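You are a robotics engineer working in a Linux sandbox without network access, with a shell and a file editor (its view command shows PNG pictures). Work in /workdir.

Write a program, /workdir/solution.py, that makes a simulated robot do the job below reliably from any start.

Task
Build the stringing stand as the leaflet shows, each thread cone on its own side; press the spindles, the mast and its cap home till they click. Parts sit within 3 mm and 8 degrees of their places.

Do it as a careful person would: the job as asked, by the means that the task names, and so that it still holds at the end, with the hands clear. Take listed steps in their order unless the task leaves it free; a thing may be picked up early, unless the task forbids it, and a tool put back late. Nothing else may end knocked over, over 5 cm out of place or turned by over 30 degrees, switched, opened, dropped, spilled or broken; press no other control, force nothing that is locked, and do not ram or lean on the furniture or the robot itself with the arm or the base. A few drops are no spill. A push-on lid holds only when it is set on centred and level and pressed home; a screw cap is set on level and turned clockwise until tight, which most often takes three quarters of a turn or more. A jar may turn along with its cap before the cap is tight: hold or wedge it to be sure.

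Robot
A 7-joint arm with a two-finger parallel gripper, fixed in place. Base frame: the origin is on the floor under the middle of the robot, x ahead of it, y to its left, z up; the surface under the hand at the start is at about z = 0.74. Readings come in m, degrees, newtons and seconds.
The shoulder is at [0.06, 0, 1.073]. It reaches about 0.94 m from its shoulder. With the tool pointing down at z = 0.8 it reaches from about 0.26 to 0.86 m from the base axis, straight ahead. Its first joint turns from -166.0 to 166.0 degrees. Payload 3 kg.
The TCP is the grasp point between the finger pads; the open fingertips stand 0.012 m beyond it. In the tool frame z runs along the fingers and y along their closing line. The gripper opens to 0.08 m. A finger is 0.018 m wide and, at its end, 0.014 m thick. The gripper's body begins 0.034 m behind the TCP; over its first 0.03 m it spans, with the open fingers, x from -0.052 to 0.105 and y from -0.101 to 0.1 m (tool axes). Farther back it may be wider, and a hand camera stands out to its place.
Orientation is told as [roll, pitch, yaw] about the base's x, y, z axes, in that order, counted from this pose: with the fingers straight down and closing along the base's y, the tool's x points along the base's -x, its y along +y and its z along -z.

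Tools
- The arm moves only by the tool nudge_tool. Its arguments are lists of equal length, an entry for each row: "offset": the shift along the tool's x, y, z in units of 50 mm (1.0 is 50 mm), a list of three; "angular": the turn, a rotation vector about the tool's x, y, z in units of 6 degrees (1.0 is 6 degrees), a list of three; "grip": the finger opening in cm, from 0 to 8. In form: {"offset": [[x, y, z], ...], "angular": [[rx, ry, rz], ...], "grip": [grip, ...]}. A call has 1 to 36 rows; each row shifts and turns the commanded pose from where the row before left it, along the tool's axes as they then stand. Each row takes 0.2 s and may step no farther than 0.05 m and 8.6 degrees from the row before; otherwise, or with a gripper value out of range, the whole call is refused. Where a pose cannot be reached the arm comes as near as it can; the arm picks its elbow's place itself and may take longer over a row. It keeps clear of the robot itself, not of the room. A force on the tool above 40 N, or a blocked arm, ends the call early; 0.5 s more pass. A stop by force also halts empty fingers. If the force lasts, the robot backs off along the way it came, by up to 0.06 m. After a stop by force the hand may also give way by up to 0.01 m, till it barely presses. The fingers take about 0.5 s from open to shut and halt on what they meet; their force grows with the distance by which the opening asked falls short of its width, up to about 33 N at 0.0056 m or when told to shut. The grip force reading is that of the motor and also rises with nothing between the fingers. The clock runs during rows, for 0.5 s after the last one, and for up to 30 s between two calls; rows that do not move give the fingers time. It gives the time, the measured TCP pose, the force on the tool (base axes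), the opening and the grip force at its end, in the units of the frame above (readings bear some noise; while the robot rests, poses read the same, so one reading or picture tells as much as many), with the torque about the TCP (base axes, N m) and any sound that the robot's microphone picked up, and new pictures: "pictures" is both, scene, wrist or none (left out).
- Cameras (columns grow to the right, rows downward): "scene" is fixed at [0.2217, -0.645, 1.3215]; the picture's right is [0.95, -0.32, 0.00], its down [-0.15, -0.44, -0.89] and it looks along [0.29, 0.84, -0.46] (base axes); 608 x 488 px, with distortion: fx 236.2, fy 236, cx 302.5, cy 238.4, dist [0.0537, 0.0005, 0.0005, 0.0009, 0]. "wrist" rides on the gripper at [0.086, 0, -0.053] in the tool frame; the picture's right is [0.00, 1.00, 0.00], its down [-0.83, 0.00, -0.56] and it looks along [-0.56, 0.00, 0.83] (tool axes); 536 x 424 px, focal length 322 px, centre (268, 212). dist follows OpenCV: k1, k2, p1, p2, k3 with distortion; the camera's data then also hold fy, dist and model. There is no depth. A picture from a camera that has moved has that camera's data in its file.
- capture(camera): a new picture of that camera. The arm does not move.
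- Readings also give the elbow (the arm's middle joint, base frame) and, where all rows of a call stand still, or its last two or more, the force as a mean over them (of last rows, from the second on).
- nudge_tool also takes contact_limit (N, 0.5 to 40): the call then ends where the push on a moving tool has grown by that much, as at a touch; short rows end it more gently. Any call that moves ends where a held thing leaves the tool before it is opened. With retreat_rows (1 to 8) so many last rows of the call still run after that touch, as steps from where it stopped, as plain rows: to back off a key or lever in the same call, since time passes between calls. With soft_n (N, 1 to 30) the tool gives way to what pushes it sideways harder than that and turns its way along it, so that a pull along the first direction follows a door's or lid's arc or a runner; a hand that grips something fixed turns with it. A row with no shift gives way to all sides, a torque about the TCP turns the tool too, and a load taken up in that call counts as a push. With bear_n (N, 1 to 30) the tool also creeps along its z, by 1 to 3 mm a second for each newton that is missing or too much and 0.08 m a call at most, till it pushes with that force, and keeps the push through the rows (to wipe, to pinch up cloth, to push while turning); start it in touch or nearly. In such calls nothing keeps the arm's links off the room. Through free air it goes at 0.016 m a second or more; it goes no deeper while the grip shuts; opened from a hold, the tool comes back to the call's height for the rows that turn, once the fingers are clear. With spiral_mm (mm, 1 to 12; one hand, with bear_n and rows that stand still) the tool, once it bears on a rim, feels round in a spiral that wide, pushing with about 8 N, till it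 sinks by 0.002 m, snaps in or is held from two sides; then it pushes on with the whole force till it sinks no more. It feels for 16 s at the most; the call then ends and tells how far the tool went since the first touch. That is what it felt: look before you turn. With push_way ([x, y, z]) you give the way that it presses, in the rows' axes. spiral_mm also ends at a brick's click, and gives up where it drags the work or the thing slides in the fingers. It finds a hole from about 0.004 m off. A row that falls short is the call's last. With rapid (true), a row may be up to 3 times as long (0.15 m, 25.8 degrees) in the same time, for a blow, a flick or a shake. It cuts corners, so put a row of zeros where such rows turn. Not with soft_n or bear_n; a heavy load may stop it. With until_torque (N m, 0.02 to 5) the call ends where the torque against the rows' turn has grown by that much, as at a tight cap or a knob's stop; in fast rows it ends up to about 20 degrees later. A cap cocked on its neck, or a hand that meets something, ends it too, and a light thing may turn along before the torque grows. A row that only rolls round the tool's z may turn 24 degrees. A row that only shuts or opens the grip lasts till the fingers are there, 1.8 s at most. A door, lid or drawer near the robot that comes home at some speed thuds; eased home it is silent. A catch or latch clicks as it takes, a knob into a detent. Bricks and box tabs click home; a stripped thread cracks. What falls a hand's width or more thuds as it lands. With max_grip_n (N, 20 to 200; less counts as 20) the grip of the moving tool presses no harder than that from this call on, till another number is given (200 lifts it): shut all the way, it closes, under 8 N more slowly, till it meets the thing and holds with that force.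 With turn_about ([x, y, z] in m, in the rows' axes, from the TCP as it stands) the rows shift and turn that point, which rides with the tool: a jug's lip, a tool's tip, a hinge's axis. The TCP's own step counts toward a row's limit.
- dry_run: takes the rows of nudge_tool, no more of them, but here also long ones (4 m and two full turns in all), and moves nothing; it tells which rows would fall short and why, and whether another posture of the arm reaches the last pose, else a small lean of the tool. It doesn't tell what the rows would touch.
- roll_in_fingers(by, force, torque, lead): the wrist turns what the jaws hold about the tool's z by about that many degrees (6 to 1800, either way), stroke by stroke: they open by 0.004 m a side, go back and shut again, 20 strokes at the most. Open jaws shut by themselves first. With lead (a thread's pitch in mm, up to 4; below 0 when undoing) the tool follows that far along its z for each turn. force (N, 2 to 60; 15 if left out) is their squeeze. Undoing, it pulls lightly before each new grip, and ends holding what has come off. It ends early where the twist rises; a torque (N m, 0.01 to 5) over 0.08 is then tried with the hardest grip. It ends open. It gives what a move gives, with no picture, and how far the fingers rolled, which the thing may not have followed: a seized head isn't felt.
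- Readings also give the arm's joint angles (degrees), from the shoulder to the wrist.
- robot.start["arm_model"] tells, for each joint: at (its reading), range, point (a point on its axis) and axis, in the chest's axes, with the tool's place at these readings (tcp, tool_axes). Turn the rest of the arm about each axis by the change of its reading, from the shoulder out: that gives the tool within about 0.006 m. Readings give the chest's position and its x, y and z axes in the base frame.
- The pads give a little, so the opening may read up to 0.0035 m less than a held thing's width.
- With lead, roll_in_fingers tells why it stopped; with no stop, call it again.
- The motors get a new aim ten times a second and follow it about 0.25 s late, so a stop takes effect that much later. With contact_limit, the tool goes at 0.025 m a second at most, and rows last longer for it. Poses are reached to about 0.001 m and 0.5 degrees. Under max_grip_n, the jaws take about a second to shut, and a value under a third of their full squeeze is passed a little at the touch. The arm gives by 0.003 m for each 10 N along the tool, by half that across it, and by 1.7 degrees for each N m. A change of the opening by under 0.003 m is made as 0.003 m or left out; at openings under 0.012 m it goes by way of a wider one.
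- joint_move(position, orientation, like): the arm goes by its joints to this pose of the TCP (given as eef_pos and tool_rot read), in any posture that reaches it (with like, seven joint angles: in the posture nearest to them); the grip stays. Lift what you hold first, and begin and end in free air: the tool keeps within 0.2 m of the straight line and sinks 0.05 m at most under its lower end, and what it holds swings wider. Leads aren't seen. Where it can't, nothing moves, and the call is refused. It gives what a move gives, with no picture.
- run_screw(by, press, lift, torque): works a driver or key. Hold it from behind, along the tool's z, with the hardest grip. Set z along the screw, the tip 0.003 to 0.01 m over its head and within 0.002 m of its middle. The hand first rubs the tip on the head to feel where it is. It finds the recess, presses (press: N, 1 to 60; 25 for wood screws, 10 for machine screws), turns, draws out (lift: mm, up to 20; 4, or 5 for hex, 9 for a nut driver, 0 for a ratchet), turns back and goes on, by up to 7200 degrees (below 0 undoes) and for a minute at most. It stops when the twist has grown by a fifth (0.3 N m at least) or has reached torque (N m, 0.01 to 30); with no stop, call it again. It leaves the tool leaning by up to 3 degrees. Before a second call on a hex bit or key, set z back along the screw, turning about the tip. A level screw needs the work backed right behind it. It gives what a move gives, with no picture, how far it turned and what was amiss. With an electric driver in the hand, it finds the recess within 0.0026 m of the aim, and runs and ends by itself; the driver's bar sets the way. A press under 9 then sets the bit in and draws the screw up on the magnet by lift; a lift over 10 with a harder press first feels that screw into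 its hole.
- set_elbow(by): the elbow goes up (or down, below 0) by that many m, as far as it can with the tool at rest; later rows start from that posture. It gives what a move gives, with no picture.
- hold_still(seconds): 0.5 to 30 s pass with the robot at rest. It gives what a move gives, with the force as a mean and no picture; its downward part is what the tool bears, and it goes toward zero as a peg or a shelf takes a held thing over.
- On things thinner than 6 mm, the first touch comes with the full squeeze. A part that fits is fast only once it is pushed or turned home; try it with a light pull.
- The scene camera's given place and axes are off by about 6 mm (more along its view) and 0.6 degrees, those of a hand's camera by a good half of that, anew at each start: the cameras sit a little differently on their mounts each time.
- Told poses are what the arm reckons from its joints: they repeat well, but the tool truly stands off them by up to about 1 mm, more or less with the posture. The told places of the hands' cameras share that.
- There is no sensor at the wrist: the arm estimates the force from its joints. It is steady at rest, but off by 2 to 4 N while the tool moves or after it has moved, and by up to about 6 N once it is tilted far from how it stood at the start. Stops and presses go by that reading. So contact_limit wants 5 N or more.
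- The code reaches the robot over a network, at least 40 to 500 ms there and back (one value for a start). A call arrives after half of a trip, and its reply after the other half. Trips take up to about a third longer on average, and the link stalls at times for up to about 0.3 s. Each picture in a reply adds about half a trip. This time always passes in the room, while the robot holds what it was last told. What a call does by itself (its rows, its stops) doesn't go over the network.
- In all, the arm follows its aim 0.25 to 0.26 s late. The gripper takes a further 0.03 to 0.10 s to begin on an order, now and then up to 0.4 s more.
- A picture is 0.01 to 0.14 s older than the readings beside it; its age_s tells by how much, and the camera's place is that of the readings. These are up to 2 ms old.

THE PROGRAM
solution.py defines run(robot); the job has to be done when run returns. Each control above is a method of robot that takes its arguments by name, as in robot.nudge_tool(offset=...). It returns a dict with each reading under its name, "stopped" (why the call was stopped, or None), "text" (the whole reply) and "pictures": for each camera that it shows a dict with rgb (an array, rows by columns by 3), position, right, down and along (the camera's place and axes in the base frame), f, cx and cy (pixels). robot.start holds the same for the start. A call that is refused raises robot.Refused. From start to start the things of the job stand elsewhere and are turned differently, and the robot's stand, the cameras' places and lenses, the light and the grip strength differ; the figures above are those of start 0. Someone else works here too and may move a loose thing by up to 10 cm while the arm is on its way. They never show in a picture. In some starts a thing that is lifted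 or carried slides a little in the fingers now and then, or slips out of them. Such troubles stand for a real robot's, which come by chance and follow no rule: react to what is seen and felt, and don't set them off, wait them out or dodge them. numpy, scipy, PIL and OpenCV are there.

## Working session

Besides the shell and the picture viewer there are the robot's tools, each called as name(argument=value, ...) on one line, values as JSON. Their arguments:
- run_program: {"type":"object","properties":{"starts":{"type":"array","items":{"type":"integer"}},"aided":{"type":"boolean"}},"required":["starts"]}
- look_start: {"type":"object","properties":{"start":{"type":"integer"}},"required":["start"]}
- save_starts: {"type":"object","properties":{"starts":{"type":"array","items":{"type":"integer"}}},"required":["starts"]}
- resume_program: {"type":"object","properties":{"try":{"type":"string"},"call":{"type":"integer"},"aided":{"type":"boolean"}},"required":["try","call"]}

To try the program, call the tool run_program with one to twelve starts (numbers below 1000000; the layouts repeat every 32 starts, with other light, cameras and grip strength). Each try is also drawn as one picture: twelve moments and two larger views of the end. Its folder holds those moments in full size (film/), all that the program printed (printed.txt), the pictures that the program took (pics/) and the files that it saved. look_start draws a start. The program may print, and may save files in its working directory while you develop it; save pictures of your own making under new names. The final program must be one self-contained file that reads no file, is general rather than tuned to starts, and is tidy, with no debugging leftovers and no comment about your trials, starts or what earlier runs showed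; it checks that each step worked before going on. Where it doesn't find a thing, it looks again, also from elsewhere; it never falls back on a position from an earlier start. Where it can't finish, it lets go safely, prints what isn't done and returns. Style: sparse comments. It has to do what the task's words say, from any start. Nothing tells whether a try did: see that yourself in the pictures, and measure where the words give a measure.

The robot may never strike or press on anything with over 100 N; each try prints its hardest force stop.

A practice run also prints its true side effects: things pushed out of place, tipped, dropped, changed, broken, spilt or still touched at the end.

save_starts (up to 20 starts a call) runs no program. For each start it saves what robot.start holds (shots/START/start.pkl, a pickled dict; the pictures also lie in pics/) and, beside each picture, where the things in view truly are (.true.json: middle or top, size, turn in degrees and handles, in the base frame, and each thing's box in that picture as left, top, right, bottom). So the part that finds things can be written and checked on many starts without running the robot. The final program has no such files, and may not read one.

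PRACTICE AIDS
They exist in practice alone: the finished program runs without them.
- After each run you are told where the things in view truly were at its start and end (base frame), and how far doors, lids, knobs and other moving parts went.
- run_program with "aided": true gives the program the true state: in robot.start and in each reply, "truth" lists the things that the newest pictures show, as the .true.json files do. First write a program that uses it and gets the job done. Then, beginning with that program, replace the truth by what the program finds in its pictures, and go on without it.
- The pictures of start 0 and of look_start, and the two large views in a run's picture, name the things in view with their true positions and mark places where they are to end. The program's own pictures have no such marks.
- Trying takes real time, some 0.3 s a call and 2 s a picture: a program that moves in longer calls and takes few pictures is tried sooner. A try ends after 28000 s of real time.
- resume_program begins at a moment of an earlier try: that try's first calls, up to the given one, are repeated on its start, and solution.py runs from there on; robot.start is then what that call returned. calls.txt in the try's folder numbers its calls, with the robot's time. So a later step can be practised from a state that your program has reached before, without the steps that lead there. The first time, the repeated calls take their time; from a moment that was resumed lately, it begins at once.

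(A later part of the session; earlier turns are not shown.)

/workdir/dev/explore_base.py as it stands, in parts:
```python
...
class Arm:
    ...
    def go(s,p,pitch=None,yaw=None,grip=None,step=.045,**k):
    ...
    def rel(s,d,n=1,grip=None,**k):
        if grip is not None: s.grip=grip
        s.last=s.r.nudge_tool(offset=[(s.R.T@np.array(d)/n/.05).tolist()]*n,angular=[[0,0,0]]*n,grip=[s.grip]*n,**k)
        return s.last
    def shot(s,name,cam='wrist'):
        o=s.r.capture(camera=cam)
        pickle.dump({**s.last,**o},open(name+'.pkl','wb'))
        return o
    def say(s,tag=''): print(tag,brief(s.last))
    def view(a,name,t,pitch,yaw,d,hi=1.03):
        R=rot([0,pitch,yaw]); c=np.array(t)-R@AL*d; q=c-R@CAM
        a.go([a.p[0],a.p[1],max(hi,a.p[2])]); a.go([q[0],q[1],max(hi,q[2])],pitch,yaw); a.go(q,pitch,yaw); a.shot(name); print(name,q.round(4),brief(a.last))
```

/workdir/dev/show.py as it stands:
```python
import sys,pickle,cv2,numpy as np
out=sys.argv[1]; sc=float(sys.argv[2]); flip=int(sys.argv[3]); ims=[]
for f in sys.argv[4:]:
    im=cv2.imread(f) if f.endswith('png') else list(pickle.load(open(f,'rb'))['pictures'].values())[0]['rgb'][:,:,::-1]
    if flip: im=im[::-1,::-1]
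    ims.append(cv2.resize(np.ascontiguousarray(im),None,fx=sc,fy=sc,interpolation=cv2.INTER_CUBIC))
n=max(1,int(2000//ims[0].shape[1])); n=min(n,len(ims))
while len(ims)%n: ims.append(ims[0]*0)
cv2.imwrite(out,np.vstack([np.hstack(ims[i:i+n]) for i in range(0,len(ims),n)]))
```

View /workdir/tmp/a.png

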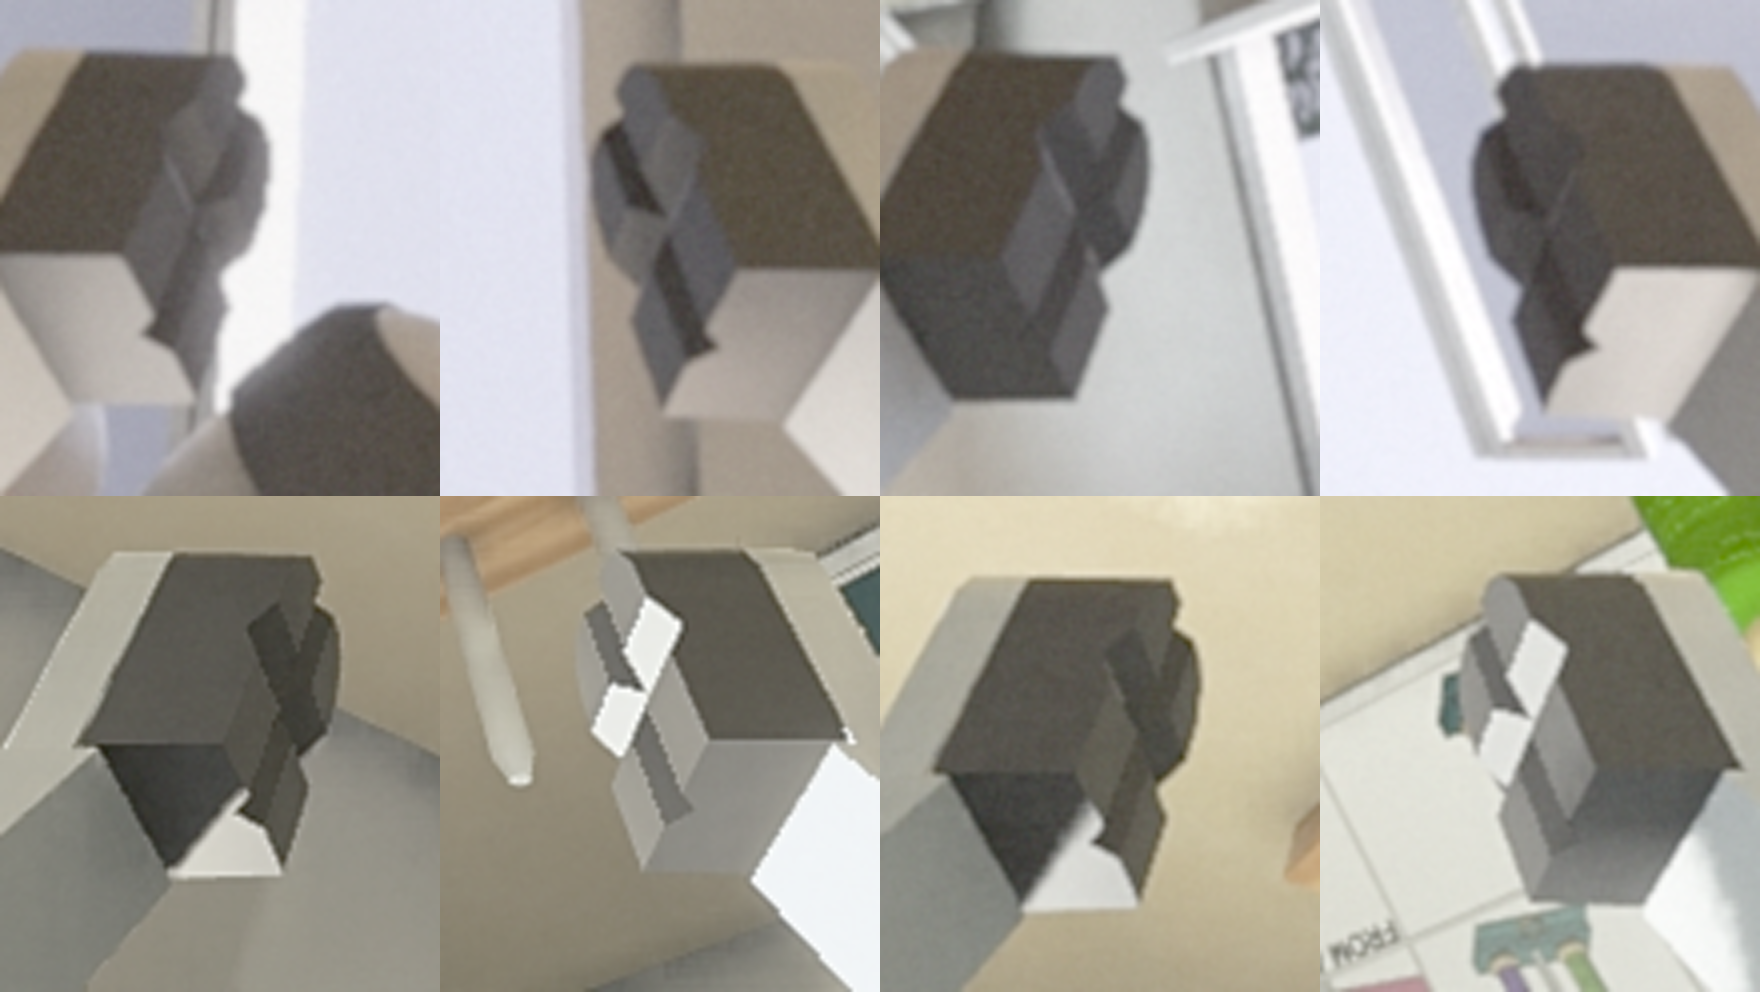

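```bash
cd /workdir; cat > dev/fit0.py <<'E'
import numpy as np,cv2,pickle
from scipy.spatial.transform import Rotation as Rot
from scipy.optimize import least_squares
from scipy.ndimage import map_coordinates, gaussian_filter1d
def load(f):
    d=pickle.load(open(f,'rb')); p=d['pictures']['wrist']; p=dict(p); p['d']=d; return p
def cam(pic,m):
    A=np.stack([pic['right'],pic['down'],pic['along']],1); u,_,v=np.linalg.svd(A); A=u@v
    return pic['position']+A@m[:3], A@Rot.from_rotvec(m[3:6]).as_matrix(), pic['f']*(1+(m[6] if len(m)>6 else 0))
def proj(pic,m,P):
    c,A,f=cam(pic,m); q=(P-c)@A
    return np.stack([pic['cx']-.5+f*q[:,0]/q[:,2],pic['cy']-.5+f*q[:,1]/q[:,2]],1)
def seg(a,b,n):
    a=np.array(a,float);b=np.array(b,float); t=(np.arange(n)+.5)/n*.9+.05
    return a+t[:,None]*(b-a), np.tile((b-a)/np.linalg.norm(b-a),(n,1))
def circ(c,r,n,a0=0,a1=2*np.pi):
    t=a0+(np.arange(n)+.5)/n*(a1-a0)
    return np.array(c)+r*np.stack([np.cos(t),np.sin(t),0*t],1), np.stack([-np.sin(t),np.cos(t),0*t],1)
def cat(L): return np.vstack([l[0] for l in L]),np.vstack([l[1] for l in L])
def place(PT,x,y,yaw,z=.74):
    R=Rot.from_euler('z',yaw).as_matrix(); return PT[0]@R.T+[x,y,z],PT[1]@R.T
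def search(pic,m,P,T,w):
    u=proj(pic,m,P); t=proj(pic,m,P+T*1e-4)-u; t/=np.linalg.norm(t,axis=1)[:,None]; n=np.stack([t[:,1],-t[:,0]],1)
    s=np.arange(-w-2,w+2.01,.25); im=pic['rgb'].astype(np.float32)
    prof=0
    for k in(-1,0,1):
        q=u[:,None]+s[None,:,None]*n[:,None]+k*t[:,None]
        prof=prof+np.stack([map_coordinates(im[...,c],[q[...,1],q[...,0]],order=1,mode='nearest') for c in range(3)],-1)/3
    g=np.linalg.norm(gaussian_filter1d(prof,2.5,axis=1,order=1),axis=2)*4
    gw=g*np.exp(-.5*(s/w)**2); gw[:,:8]=0; gw[:,-8:]=0
    pk=(g>=np.roll(g,1,1))&(g>=np.roll(g,-1,1)); gw=gw*pk
    i=gw.argmax(1); r=np.arange(len(i)); a,b,c=g[r,i-1],g[r,i],g[r,(i+1)%len(s)]
    o=s[i]+.25*.5*(a-c)/np.minimum(a-2*b+c,-1e-6)
    ok=(gw[r,i]>2.5)&(u[:,0]>3)&(u[:,0]<532)&(u[:,1]>3)&(u[:,1]<420)&~((u[:,1]>305)&(np.abs(u[:,0]-268)>120))
    return u+o[:,None]*n,n,ok
def fit(pics,model,x0,ws,free=None,prior=None):
    names=list(x0); free=free or names; x=dict(x0)
    M=lambda x:np.array([x.get('m%d'%i,0) for i in range(7)])
    for w in ws:
        cs=[cam(p,M(x))[0] for p in pics]
        obs=[search(p,M(x),*model(x,c,i),w) for i,(p,c) in enumerate(zip(pics,cs))]
        def res(v):
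            y=dict(x); y.update(zip(free,v)); r=[]
            for i,(p,c,(q,n,ok)) in enumerate(zip(pics,cs,obs)):
                r.append((((proj(p,M(y),model(y,c,i)[0])-q)*n).sum(1))[ok])
            r.append(np.array([(y[k]-x0[k])/s*.3 for k,s in (prior or {}).items()]))
            return np.concatenate(r)
        s=least_squares(res,[x[k] for k in free],loss='soft_l1' if w>3 else 'cauchy',f_scale=max(.3,w/5),x_scale=1e-3); x.update(zip(free,s.x))
    print('med res',np.median(abs(s.fun)).round(3),len(s.fun))
    return x,M(x),obs
def draw(pics,model,x,m,out,k=4,size=500,cols=4,obs=None):
    ims=[]
    for i,p in enumerate(pics):
        u=proj(p,m,model(x,cam(p,m)[0],i)[0]); lo,hi=u.min(0),u.max(0); c=(lo+hi)/2; k=min(8,size/((hi-lo).max()+16))
        Mx=np.array([[k,0,size/2-k*c[0]],[0,k,size/2-k*c[1]]]); im=cv2.warpAffine((255*(p['rgb'][:,:,::-1]/255)**.7).astype(np.uint8),Mx,(size,size),flags=cv2.INTER_CUBIC)
        for q in u@Mx[:,:2].T+Mx[:,2]: cv2.circle(im,(int(q[0]*16),int(q[1]*16)),16,(0,0,255),-1,cv2.LINE_AA,4)
        ims.append(im)
    cols=min(cols,len(ims))
    while len(ims)%cols: ims.append(ims[0]*0)
    cv2.imwrite(out,np.vstack([np.hstack(ims[i:i+cols]) for i in range(0,len(ims),cols)]))
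E
cat > dev/geo_base.py <<'E'
from fit0 import *
pics=[load(f'/workdir/runs/006_start22/b{i}.pkl') for i in range(6)]
def model(g,c,i):
    X,Y,H,h=g['X'],g['Y'],g['H'],g['h']; y1=g['y1']; xn=g['xn']; hy=g['hy']; q=g['q']
    L=[seg([X,Y,H],[-X,Y,H],20),seg([-X,Y,H],[-X,y1,H],10),seg([X,y1,H],[X,Y,H],10),seg([-X,y1,H],[-xn,y1,H],8),seg([xn,y1,H],[X,y1,H],8),
       seg([-X,-Y,h],[X,-Y,h],20),seg([-X,-.04,h],[-X,-Y,h],4),seg([X,-Y,h],[X,-.04,h],4),
       seg([xn,y1,H],[xn,g['y2'],H],3),seg([-xn,y1,H],[-xn,g['y2'],H],3),seg([-xn,g['y2'],H],[xn,g['y2'],H],6),
       circ([g['hx'],hy,H],g['hr'],12),circ([-g['hx'],hy,H],g['hr'],12),
       seg([-q,hy-q,H],[q,hy-q,H],3),seg([q,hy-q,H],[q,hy+q,H],3),seg([q,hy+q,H],[-q,hy+q,H],3),seg([-q,hy+q,H],[-q,hy-q,H],3),
       circ([0,g['ry'],g['rz']],g['ro'],24),circ([0,g['ry'],g['rz']],g['ri'],24)]
    return place(cat(L),g['x'],g['y'],g['yaw'])
g=dict(x=.438,y=-.057,yaw=np.radians(-82),X=.115,Y=.065,H=.026,h=.005,y1=-.018,y2=0.,xn=.035,hx=.07,hy=.018,hr=.005,q=.005,ry=-.036,rz=.012,ro=.028,ri=.0235,**{f'm{i}':0. for i in range(7)})
pr={k:.003 for k in g}
if __name__=='__main__':
  g,m,_=fit(pics,model,g,[10,6,4],['x','y','yaw']+[f'm{i}' for i in range(6)],pr)
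  g,m,_=fit(pics,model,g,[5,4,3,2,2,1.5],[k for k in g if k not in('m6','H')],pr)
  print({k:round(float(v),5) for k,v in g.items()},np.degrees(g['yaw']))
  pickle.dump(m,open('/workdir/tmp/m22.pkl','wb'))
  draw(pics,model,g,m,'/workdir/tmp/a.png',size=640,cols=3)
  g,m,_=fit(pics,model,g,[2,1.5],None,pr)
  print({k:round(float(v),5) for k,v in g.items()},np.degrees(g['yaw']))
E
cd dev; time python3 geo_base.py
```

```text
med res 0.969 1098
med res 0.222 1081
{'x': 0.43684, 'y': -0.05753, 'yaw': -1.42388, 'X': 0.11734, 'Y': 0.0662, 'H': 0.026, 'h': 0.00673, 'y1': -0.01992, 'y2': -0.00039, 'xn': 0.037, 'hx': 0.07172, 'hy': 0.02041, 'hr': 0.00464, 'q': 0.00503, 'ry': -0.03582, 'rz': 0.01458, 'ro': 0.02798, 'ri': 0.02385, 'm0': 3e-05, 'm1': 0.00019, 'm2': 0.00028, 'm3': -0.00269, 'm4': -0.00424, 'm5': -0.00808, 'm6': 0.0} -81.58248934082602
med res 0.188 1081
{'x': 0.43687, 'y': -0.05753, 'yaw': -1.42409, 'X': 0.11479, 'Y': 0.06473, 'H': 0.02507, 'h': 0.00655, 'y1': -0.01956, 'y2': -4e-05, 'xn': 0.0362, 'hx': 0.07019, 'hy': 0.01994, 'hr': 0.00455, 'q': 0.00495, 'ry': -0.03512, 'rz': 0.01416, 'ro': 0.02734, 'ri': 0.02334, 'm0': 9e-05, 'm1': -0.00034, 'm2': 0.00535, 'm3': -0.00349, 'm4': -0.00441, 'm5': -0.00788, 'm6': 0.00303} -81.59414397753875
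real	0m13.255s
user	0m20.449s
sys	0m0.460s
```

View /workdir/tmp/a.png

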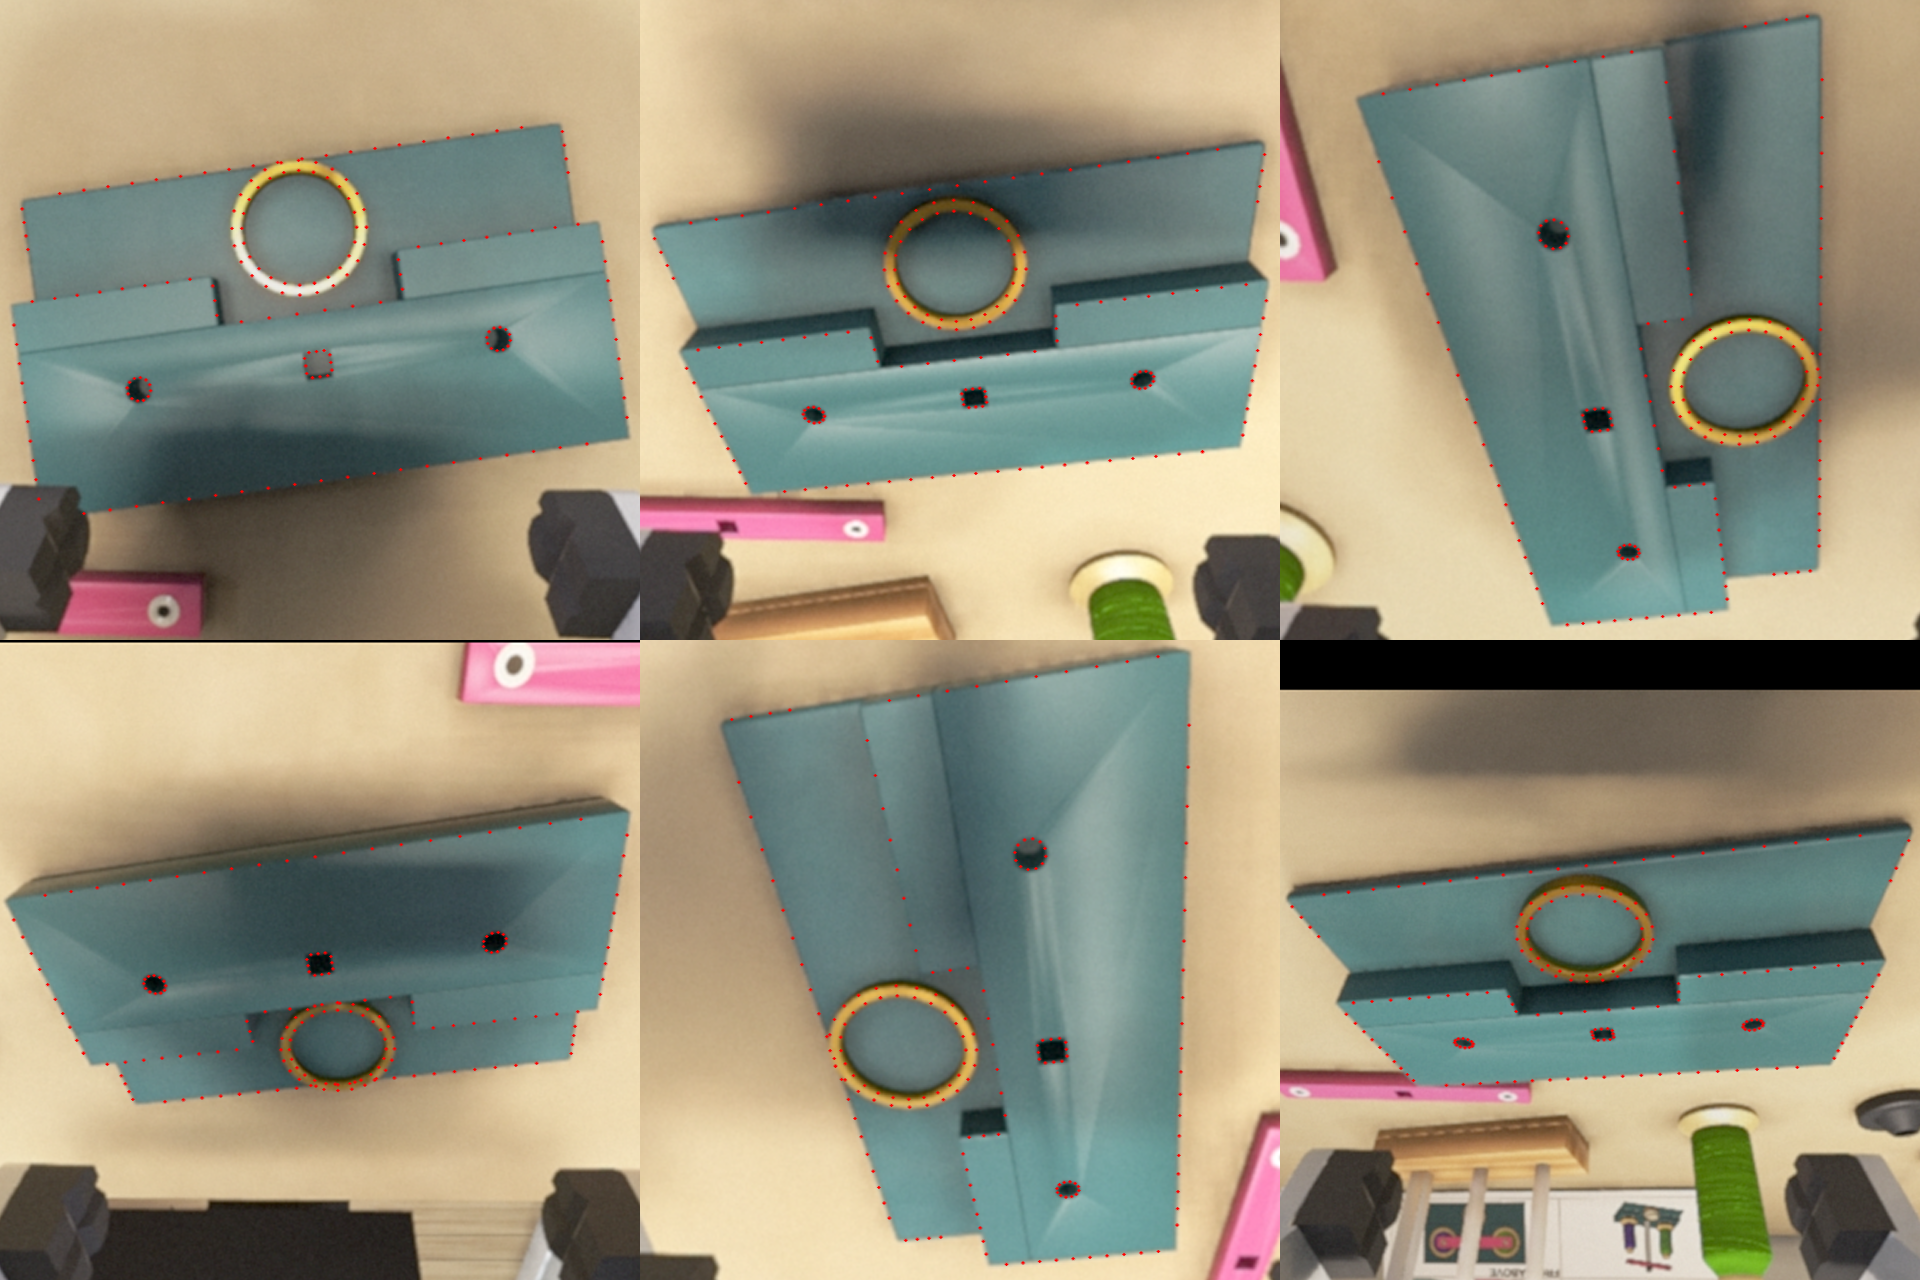

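```bash
cd /workdir; cat dev/explore_base.py > solution.py; cat >> solution.py <<'E'
B=np.array([.4369,-.0575]); YAW=np.radians(-81.6)
def onb(x,y,z): return np.array([B[0]+x*np.cos(YAW)-y*np.sin(YAW),B[1]+x*np.sin(YAW)+y*np.cos(YAW),z])
def run(robot):
    a=Arm(robot); view=a.view
    view('s0',[.59,.162,.75],-15,30,.16)
    view('s1',[.59,.162,.75],30,30,.14,.9)
    view('u0',[.686,.263,.75],-20,40,.16,.95)
    view('u1',[.686,.263,.75],10,40,.15,.9)
    view('k0',[.619,-.351,.75],-20,-20,.16)
    view('k1',[.619,-.351,.75],25,-20,.14,.85)
    view('a1',[.56,-.187,.75],15,0,.18,.95)
    view('m0',[.685,-.207,.93],-20,10,.15)
    view('m1',[.685,-.207,.93],0,70,.14)
    view('p1',[.665,-.125,.80],0,60,.22)
    S=np.array([.6585,-.1003,.832])
    a.go([a.p[0],a.p[1],1.03]); a.go(S+[0,0,.16],20,150,grip=4); a.shot('h0'); a.go(S+[0,0,.06]); a.shot('h1'); a.go(S,20,150,step=.02); a.go(S,20,150); a.say('at'); a.shot('h2')
    a.rel([0,0,0],grip=0); a.rel([0,0,0],2); a.say('shut'); a.shot('h3')
    a.rel([0,0,.03],6); a.say('lift'); a.shot('h4')
    a.go(S+[0,0,.16]); a.say('up'); a.shot('h5')
    H=onb(.07,.02,.766+.079)
    a.go(H+[0,0,.15],20,0); a.go(H+[0,0,.03],20,0); a.shot('h6'); a.go(H+[0,0,.005],20,0); a.go(H+[0,0,.005],20,0); a.say('over'); print(H); a.shot('h7')
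    for i in range(7):
        a.rel([0,0,-.003],1,contact_limit=10); a.say('down')
        if a.last['stopped']: break
    a.shot('h8')
    for i in range(8):
        a.rel([0,0,-.0015],1); a.say('push')
        if a.last['ft_force'][2]>28: break
    a.shot('h9')
E
```

```text
(no output)
```

run_program(starts=[22], aided=true)

```text
start 22: the program ran to its end; ended at 80 s after 78 calls; force stops 1, the hardest at 40 N; side effects: ss spindle0 is still touched; picture: runs/007_start22/film.png
truly, at the start (base frame, m): stringing stand base middle [0.438, -0.057, 0.753], turned -82.0 degrees; cone seat middle [0.59, 0.162, 0.751], turned 124.0 degrees; lime thread cone middle [0.622, 0.039, 0.798], turned 66.0 degrees; cone seat middle [0.407, 0.147, 0.751], turned 141.0 degrees; violet thread cone middle [0.785, 0.221, 0.798], turned 111.0 degrees; thread guide arm middle [0.56, -0.187, 0.746], turned -91.0 degrees; small bead cup middle [0.686, 0.263, 0.753], turned -77.0 degrees; cone spindle middle [0.659, -0.1, 0.803], turned -76.0 degrees; cone spindle middle [0.672, -0.153, 0.803], turned -76.0 degrees; square mast middle [0.685, -0.207, 0.85], turned -76.0 degrees; mast cap middle [0.619, -0.351, 0.75], turned -142.0 degrees; spindle block middle [0.672, -0.153, 0.754], turned -76.0 degrees; stringing stand leaflet middle [0.929, -0.089, 0.873], turned -84.0 degrees
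truly, at the end (base frame, m): stringing stand base middle [0.438, -0.057, 0.753], turned -82.0 degrees; cone seat middle [0.59, 0.162, 0.751], turned 124.0 degrees; lime thread cone middle [0.622, 0.039, 0.798], turned 66.0 degrees; cone seat middle [0.407, 0.147, 0.751], turned 141.0 degrees; violet thread cone middle [0.785, 0.221, 0.799], turned 111.0 degrees; thread guide arm middle [0.56, -0.187, 0.746], turned -91.0 degrees; small bead cup middle [0.686, 0.263, 0.753], turned -77.0 degrees; cone spindle middle [0.468, -0.123, 0.802], turned 134.0 degrees; cone spindle middle [0.672, -0.153, 0.803], turned -76.0 degrees; square mast middle [0.685, -0.207, 0.85], turned -76.0 degrees; spindle block middle [0.672, -0.153, 0.754], turned -76.0 degrees
] T[-0.02, -0.12, -0.04] w0.0123 ff24.8 st=None ['stops so far: 1, the hardest at 40 N']
down t70.1 p[0.4678, -0.1238, 0.8405] r[0.0, 20.2, -0.2] F[-0.6, -0.7, -0.2] T[-0.11, 0.0, -0.01] w0.0123 ff25.2 st=None ['stops so far: 1, the hardest at 40 N']
down t70.9 p[0.4675, -0.1237, 0.8377] r[0.0, 20.2, -0.2] F[-0.5, -0.3, 0.9] T[-0.16, -0.07, -0.02] w0.0123 ff25.1 st=None ['stops so far: 1, the hardest at 40 N']
down t71.7 p[0.4673, -0.1236, 0.8347] r[0.0, 20.2, -0.2] F[-0.9, -0.4, 1.1] T[-0.16, -0.14, 0.01] w0.0123 ff24.6 st=None ['stops so far: 1, the hardest at 40 N']
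down t72.5 p[0.4675, -0.1239, 0.8316] r[0.0, 20.1, -0.2] F[-0.6, -0.7, 1.1] T[-0.07, -0.08, -0.05] w0.0123 ff24.7 st=None ['stops so far: 1, the hardest at 40 N']
down t73.6 p[0.4676, -0.124, 0.8313] r[0.0, 20.1, -0.2] F[-1.0, -1.1, 2.2] T[0.0, -0.1, -0.1] w0.0123 ff25.0 st=stopped in row 1: the force on the tool changed by as much as was asked; the commanded pose now lies on the row's line, as far along as the tool got ['stops so far: 1, the hardest at 40 N', "stopped in row 1: the force on the tool changed by as much as was asked; the commanded pose now lies on the row's line, as far along as the tool got"]
push t74.5 p[0.4678, -0.124, 0.8312] r[0.0, 20.3, -0.2] F[-2.4, -0.8, 7.2] T[0.02, -0.05, -0.1] w0.0123 ff24.9 st=None ['stops so far: 1, the hardest at 40 N']
push t75.3 p[0.468, -0.1241, 0.8311] r[0.0, 20.3, -0.2] F[-3.1, -0.5, 10.4] T[0.0, 0.0, -0.09] w0.0123 ff24.7 st=None ['stops so far: 1, the hardest at 40 N']
push t76.1 p[0.4681, -0.1239, 0.8311] r[-0.1, 20.2, -0.2] F[-2.7, -1.2, 12.2] T[-0.02, -0.05, -0.09] w0.0123 ff24.5 st=None ['stops so far: 1, the hardest at 40 N']
push t76.9 p[0.4681, -0.1237, 0.8301] r[0.0, 20.3, -0.2] F[-3.6, -0.9, 16.7] T[0.01, 0.05, -0.07] w0.0123 ff24.7 st=None ['heard: snap', 'stops so far: 1, the hardest at 40 N']
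push t77.7 p[0.4682, -0.1238, 0.8301] r[0.0, 20.3, -0.2] F[-6.6, 0.2, 19.7] T[0.02, 0.01, -0.08] w0.0123 ff24.8 st=None ['stops so far: 1, the hardest at 40 N']
push t78.5 p[0.4683, -0.1238, 0.8301] r[0.0, 20.2, -0.2] F[-8.9, 0.7, 26.3] T[0.03, -0.02, -0.06] w0.0123 ff25.1 st=None ['stops so far: 1, the hardest at 40 N']
push t79.3 p[0.4683, -0.1238, 0.83] r[0.0, 20.0, -0.2] F[-6.8, 1.5, 27.6] T[0.03, -0.04, -0.07] w0.0123 ff25.1 st=None ['stops so far: 1, the hardest at 40 N']
push t80.1 p[0.4687, -0.1234, 0.8284] r[0.0, 19.9, -0.2] F[-6.2, 1.7, 29.2] T[-0.01, -0.07, -0.06] w0.0123 ff25.2 st=None ['stops so far: 1, the hardest at 40 N']
```

```bash
cd /workdir; cut -c1-260 runs/007_start22/printed.txt | head -19; python3 dev/show.py tmp/a.png 0.93 1 runs/007_start22/{u0,u1,k0,k1,m0,m1,h1,h3,h5,h6,h7,h9}.pkl
```

```text
s0 [0.5689 0.1498 0.8257] t4.0 p[0.5693, 0.1502, 0.8267] r[0.2, -15.1, 29.9] F[-0.7, -0.1, 0.8] T[0.01, -0.1, -0.15] w0.0801 ff0.0 st=None []
s1 [0.6227 0.1809 0.8007] t8.3 p[0.6235, 0.1813, 0.7995] r[0.0, 29.8, 30.2] F[0.2, -0.1, -0.1] T[-0.13, 0.19, 0.04] w0.0801 ff0.0 st=None []
u0 [0.6624 0.2432 0.8232] t13.0 p[0.6628, 0.2428, 0.8237] r[-0.2, -19.9, 40.1] F[-1.1, 0.6, 0.4] T[0.07, -0.1, -0.07] w0.0801 ff0.1 st=None []
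u1 [0.6968 0.272  0.8197] t16.9 p[0.6964, 0.2716, 0.8232] r[-0.5, 10.1, 39.8] F[-1.7, -0.8, 2.6] T[-0.12, -0.4, 0.06] w0.0801 ff0.1 st=stopped in row 2: the force on the tool passed its limit at 40 N (the readings are from after the stop); the commanded pose i
k0 [ 0.59   -0.3405  0.8232] t25.2 p[0.5899, -0.341, 0.8233] r[-0.2, -20.0, -19.9] F[-0.2, -1.1, -1.9] T[0.15, 0.05, -0.05] w0.0801 ff0.1 st=None ['stops so far: 1, the hardest at 40 N']
k1 [ 0.6502 -0.3624  0.8038] t29.2 p[0.6502, -0.3619, 0.8035] r[0.1, 25.1, -19.6] F[0.2, 0.6, -0.2] T[-0.23, 0.11, 0.09] w0.0801 ff0.1 st=None ['stops so far: 1, the hardest at 40 N']
a1 [ 0.5702 -0.187   0.8466] t33.7 p[0.5708, -0.1871, 0.8467] r[0.0, 14.9, 0.1] F[-0.3, -0.4, -0.5] T[-0.04, 0.05, -0.01] w0.0801 ff0.0 st=None ['stops so far: 1, the hardest at 40 N']
m0 [ 0.6626 -0.2109  0.9974] t38.2 p[0.6623, -0.2112, 0.9968] r[0.0, -19.9, 9.8] F[-0.6, 0.1, -1.1] T[-0.06, -0.05, 0.05] w0.0801 ff0.0 st=None ['stops so far: 1, the hardest at 40 N']
m1 [ 0.6875 -0.2001  0.9928] t42.3 p[0.687, -0.1996, 0.9936] r[-0.1, 0.2, 69.8] F[-1.4, -0.3, -1.4] T[0.05, -0.02, -0.02] w0.0801 ff0.0 st=None ['stops so far: 1, the hardest at 40 N']
p1 [ 0.6462 -0.1576  0.929 ] t45.6 p[0.6466, -0.1572, 0.9298] r[0.1, 0.0, 59.8] F[-0.9, -0.1, 0.0] T[-0.02, 0.0, 0.05] w0.0801 ff0.1 st=None ['stops so far: 1, the hardest at 40 N']
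at t54.6 p[0.6581, -0.1007, 0.8321] r[-0.4, 20.3, 149.8] F[-1.4, 0.9, -0.7] T[-0.03, -0.16, -0.02] w0.04 ff0.2 st=None ['stops so far: 1, the hardest at 40 N']
shut t56.7 p[0.6581, -0.1006, 0.8319] r[-0.4, 20.3, 149.8] F[-1.3, 1.0, -0.6] T[-0.03, -0.15, 0.0] w0.0123 ff25.0 st=None ['mean force: [-1.31, 0.97, -0.63]', 'stops so far: 1, the hardest at 40 N']
lift t58.7 p[0.658, -0.1007, 0.8619] r[-0.4, 20.3, 149.8] F[-0.9, -0.2, -2.7] T[0.01, -0.18, 0.05] w0.0123 ff24.5 st=None ['stops so far: 1, the hardest at 40 N']
up t60.0 p[0.659, -0.0994, 0.9918] r[0.1, 20.0, 150.1] F[-0.9, -0.5, -1.9] T[0.12, -0.1, -0.04] w0.0123 ff24.3 st=None ['stops so far: 1, the hardest at 40 N']
over t67.5 p[0.4674, -0.1237, 0.8491] r[0.0, 20.2, -0.2] F[-0.6, -1.4, -0.6] T[0.08, -0.09, 0.05] w0.0123 ff24.8 st=None ['stops so far: 1, the hardest at 40 N']
[ 0.46691126 -0.1238274   0.845     ]
down t68.5 p[0.4678, -0.1236, 0.8466] r[0.0, 20.2, -0.2] F[-0.7, -1.2, 0.0] T[0.06, -0.13, 0.05] w0.0123 ff25.3 st=None ['stops so far: 1, the hardest at 40 N']
down t69.3 p[0.4676, -0.1236, 0.8433] r[0.0, 20.1, -0.2] F[-0.9, -1.1, -0.6] T[-0.02, -0.12, -0.04] w0.0123 ff24.8 st=None ['stops so far: 1, the hardest at 40 N']
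down t70.1 p[0.4678, -0.1238, 0.8405] r[0.0, 20.2, -0.2] F[-0.6, -0.7, -0.2] T[-0.11, 0.0, -0.01] w0.0123 ff25.2 st=None ['stops so far: 1, the hardest at 40 N']
```

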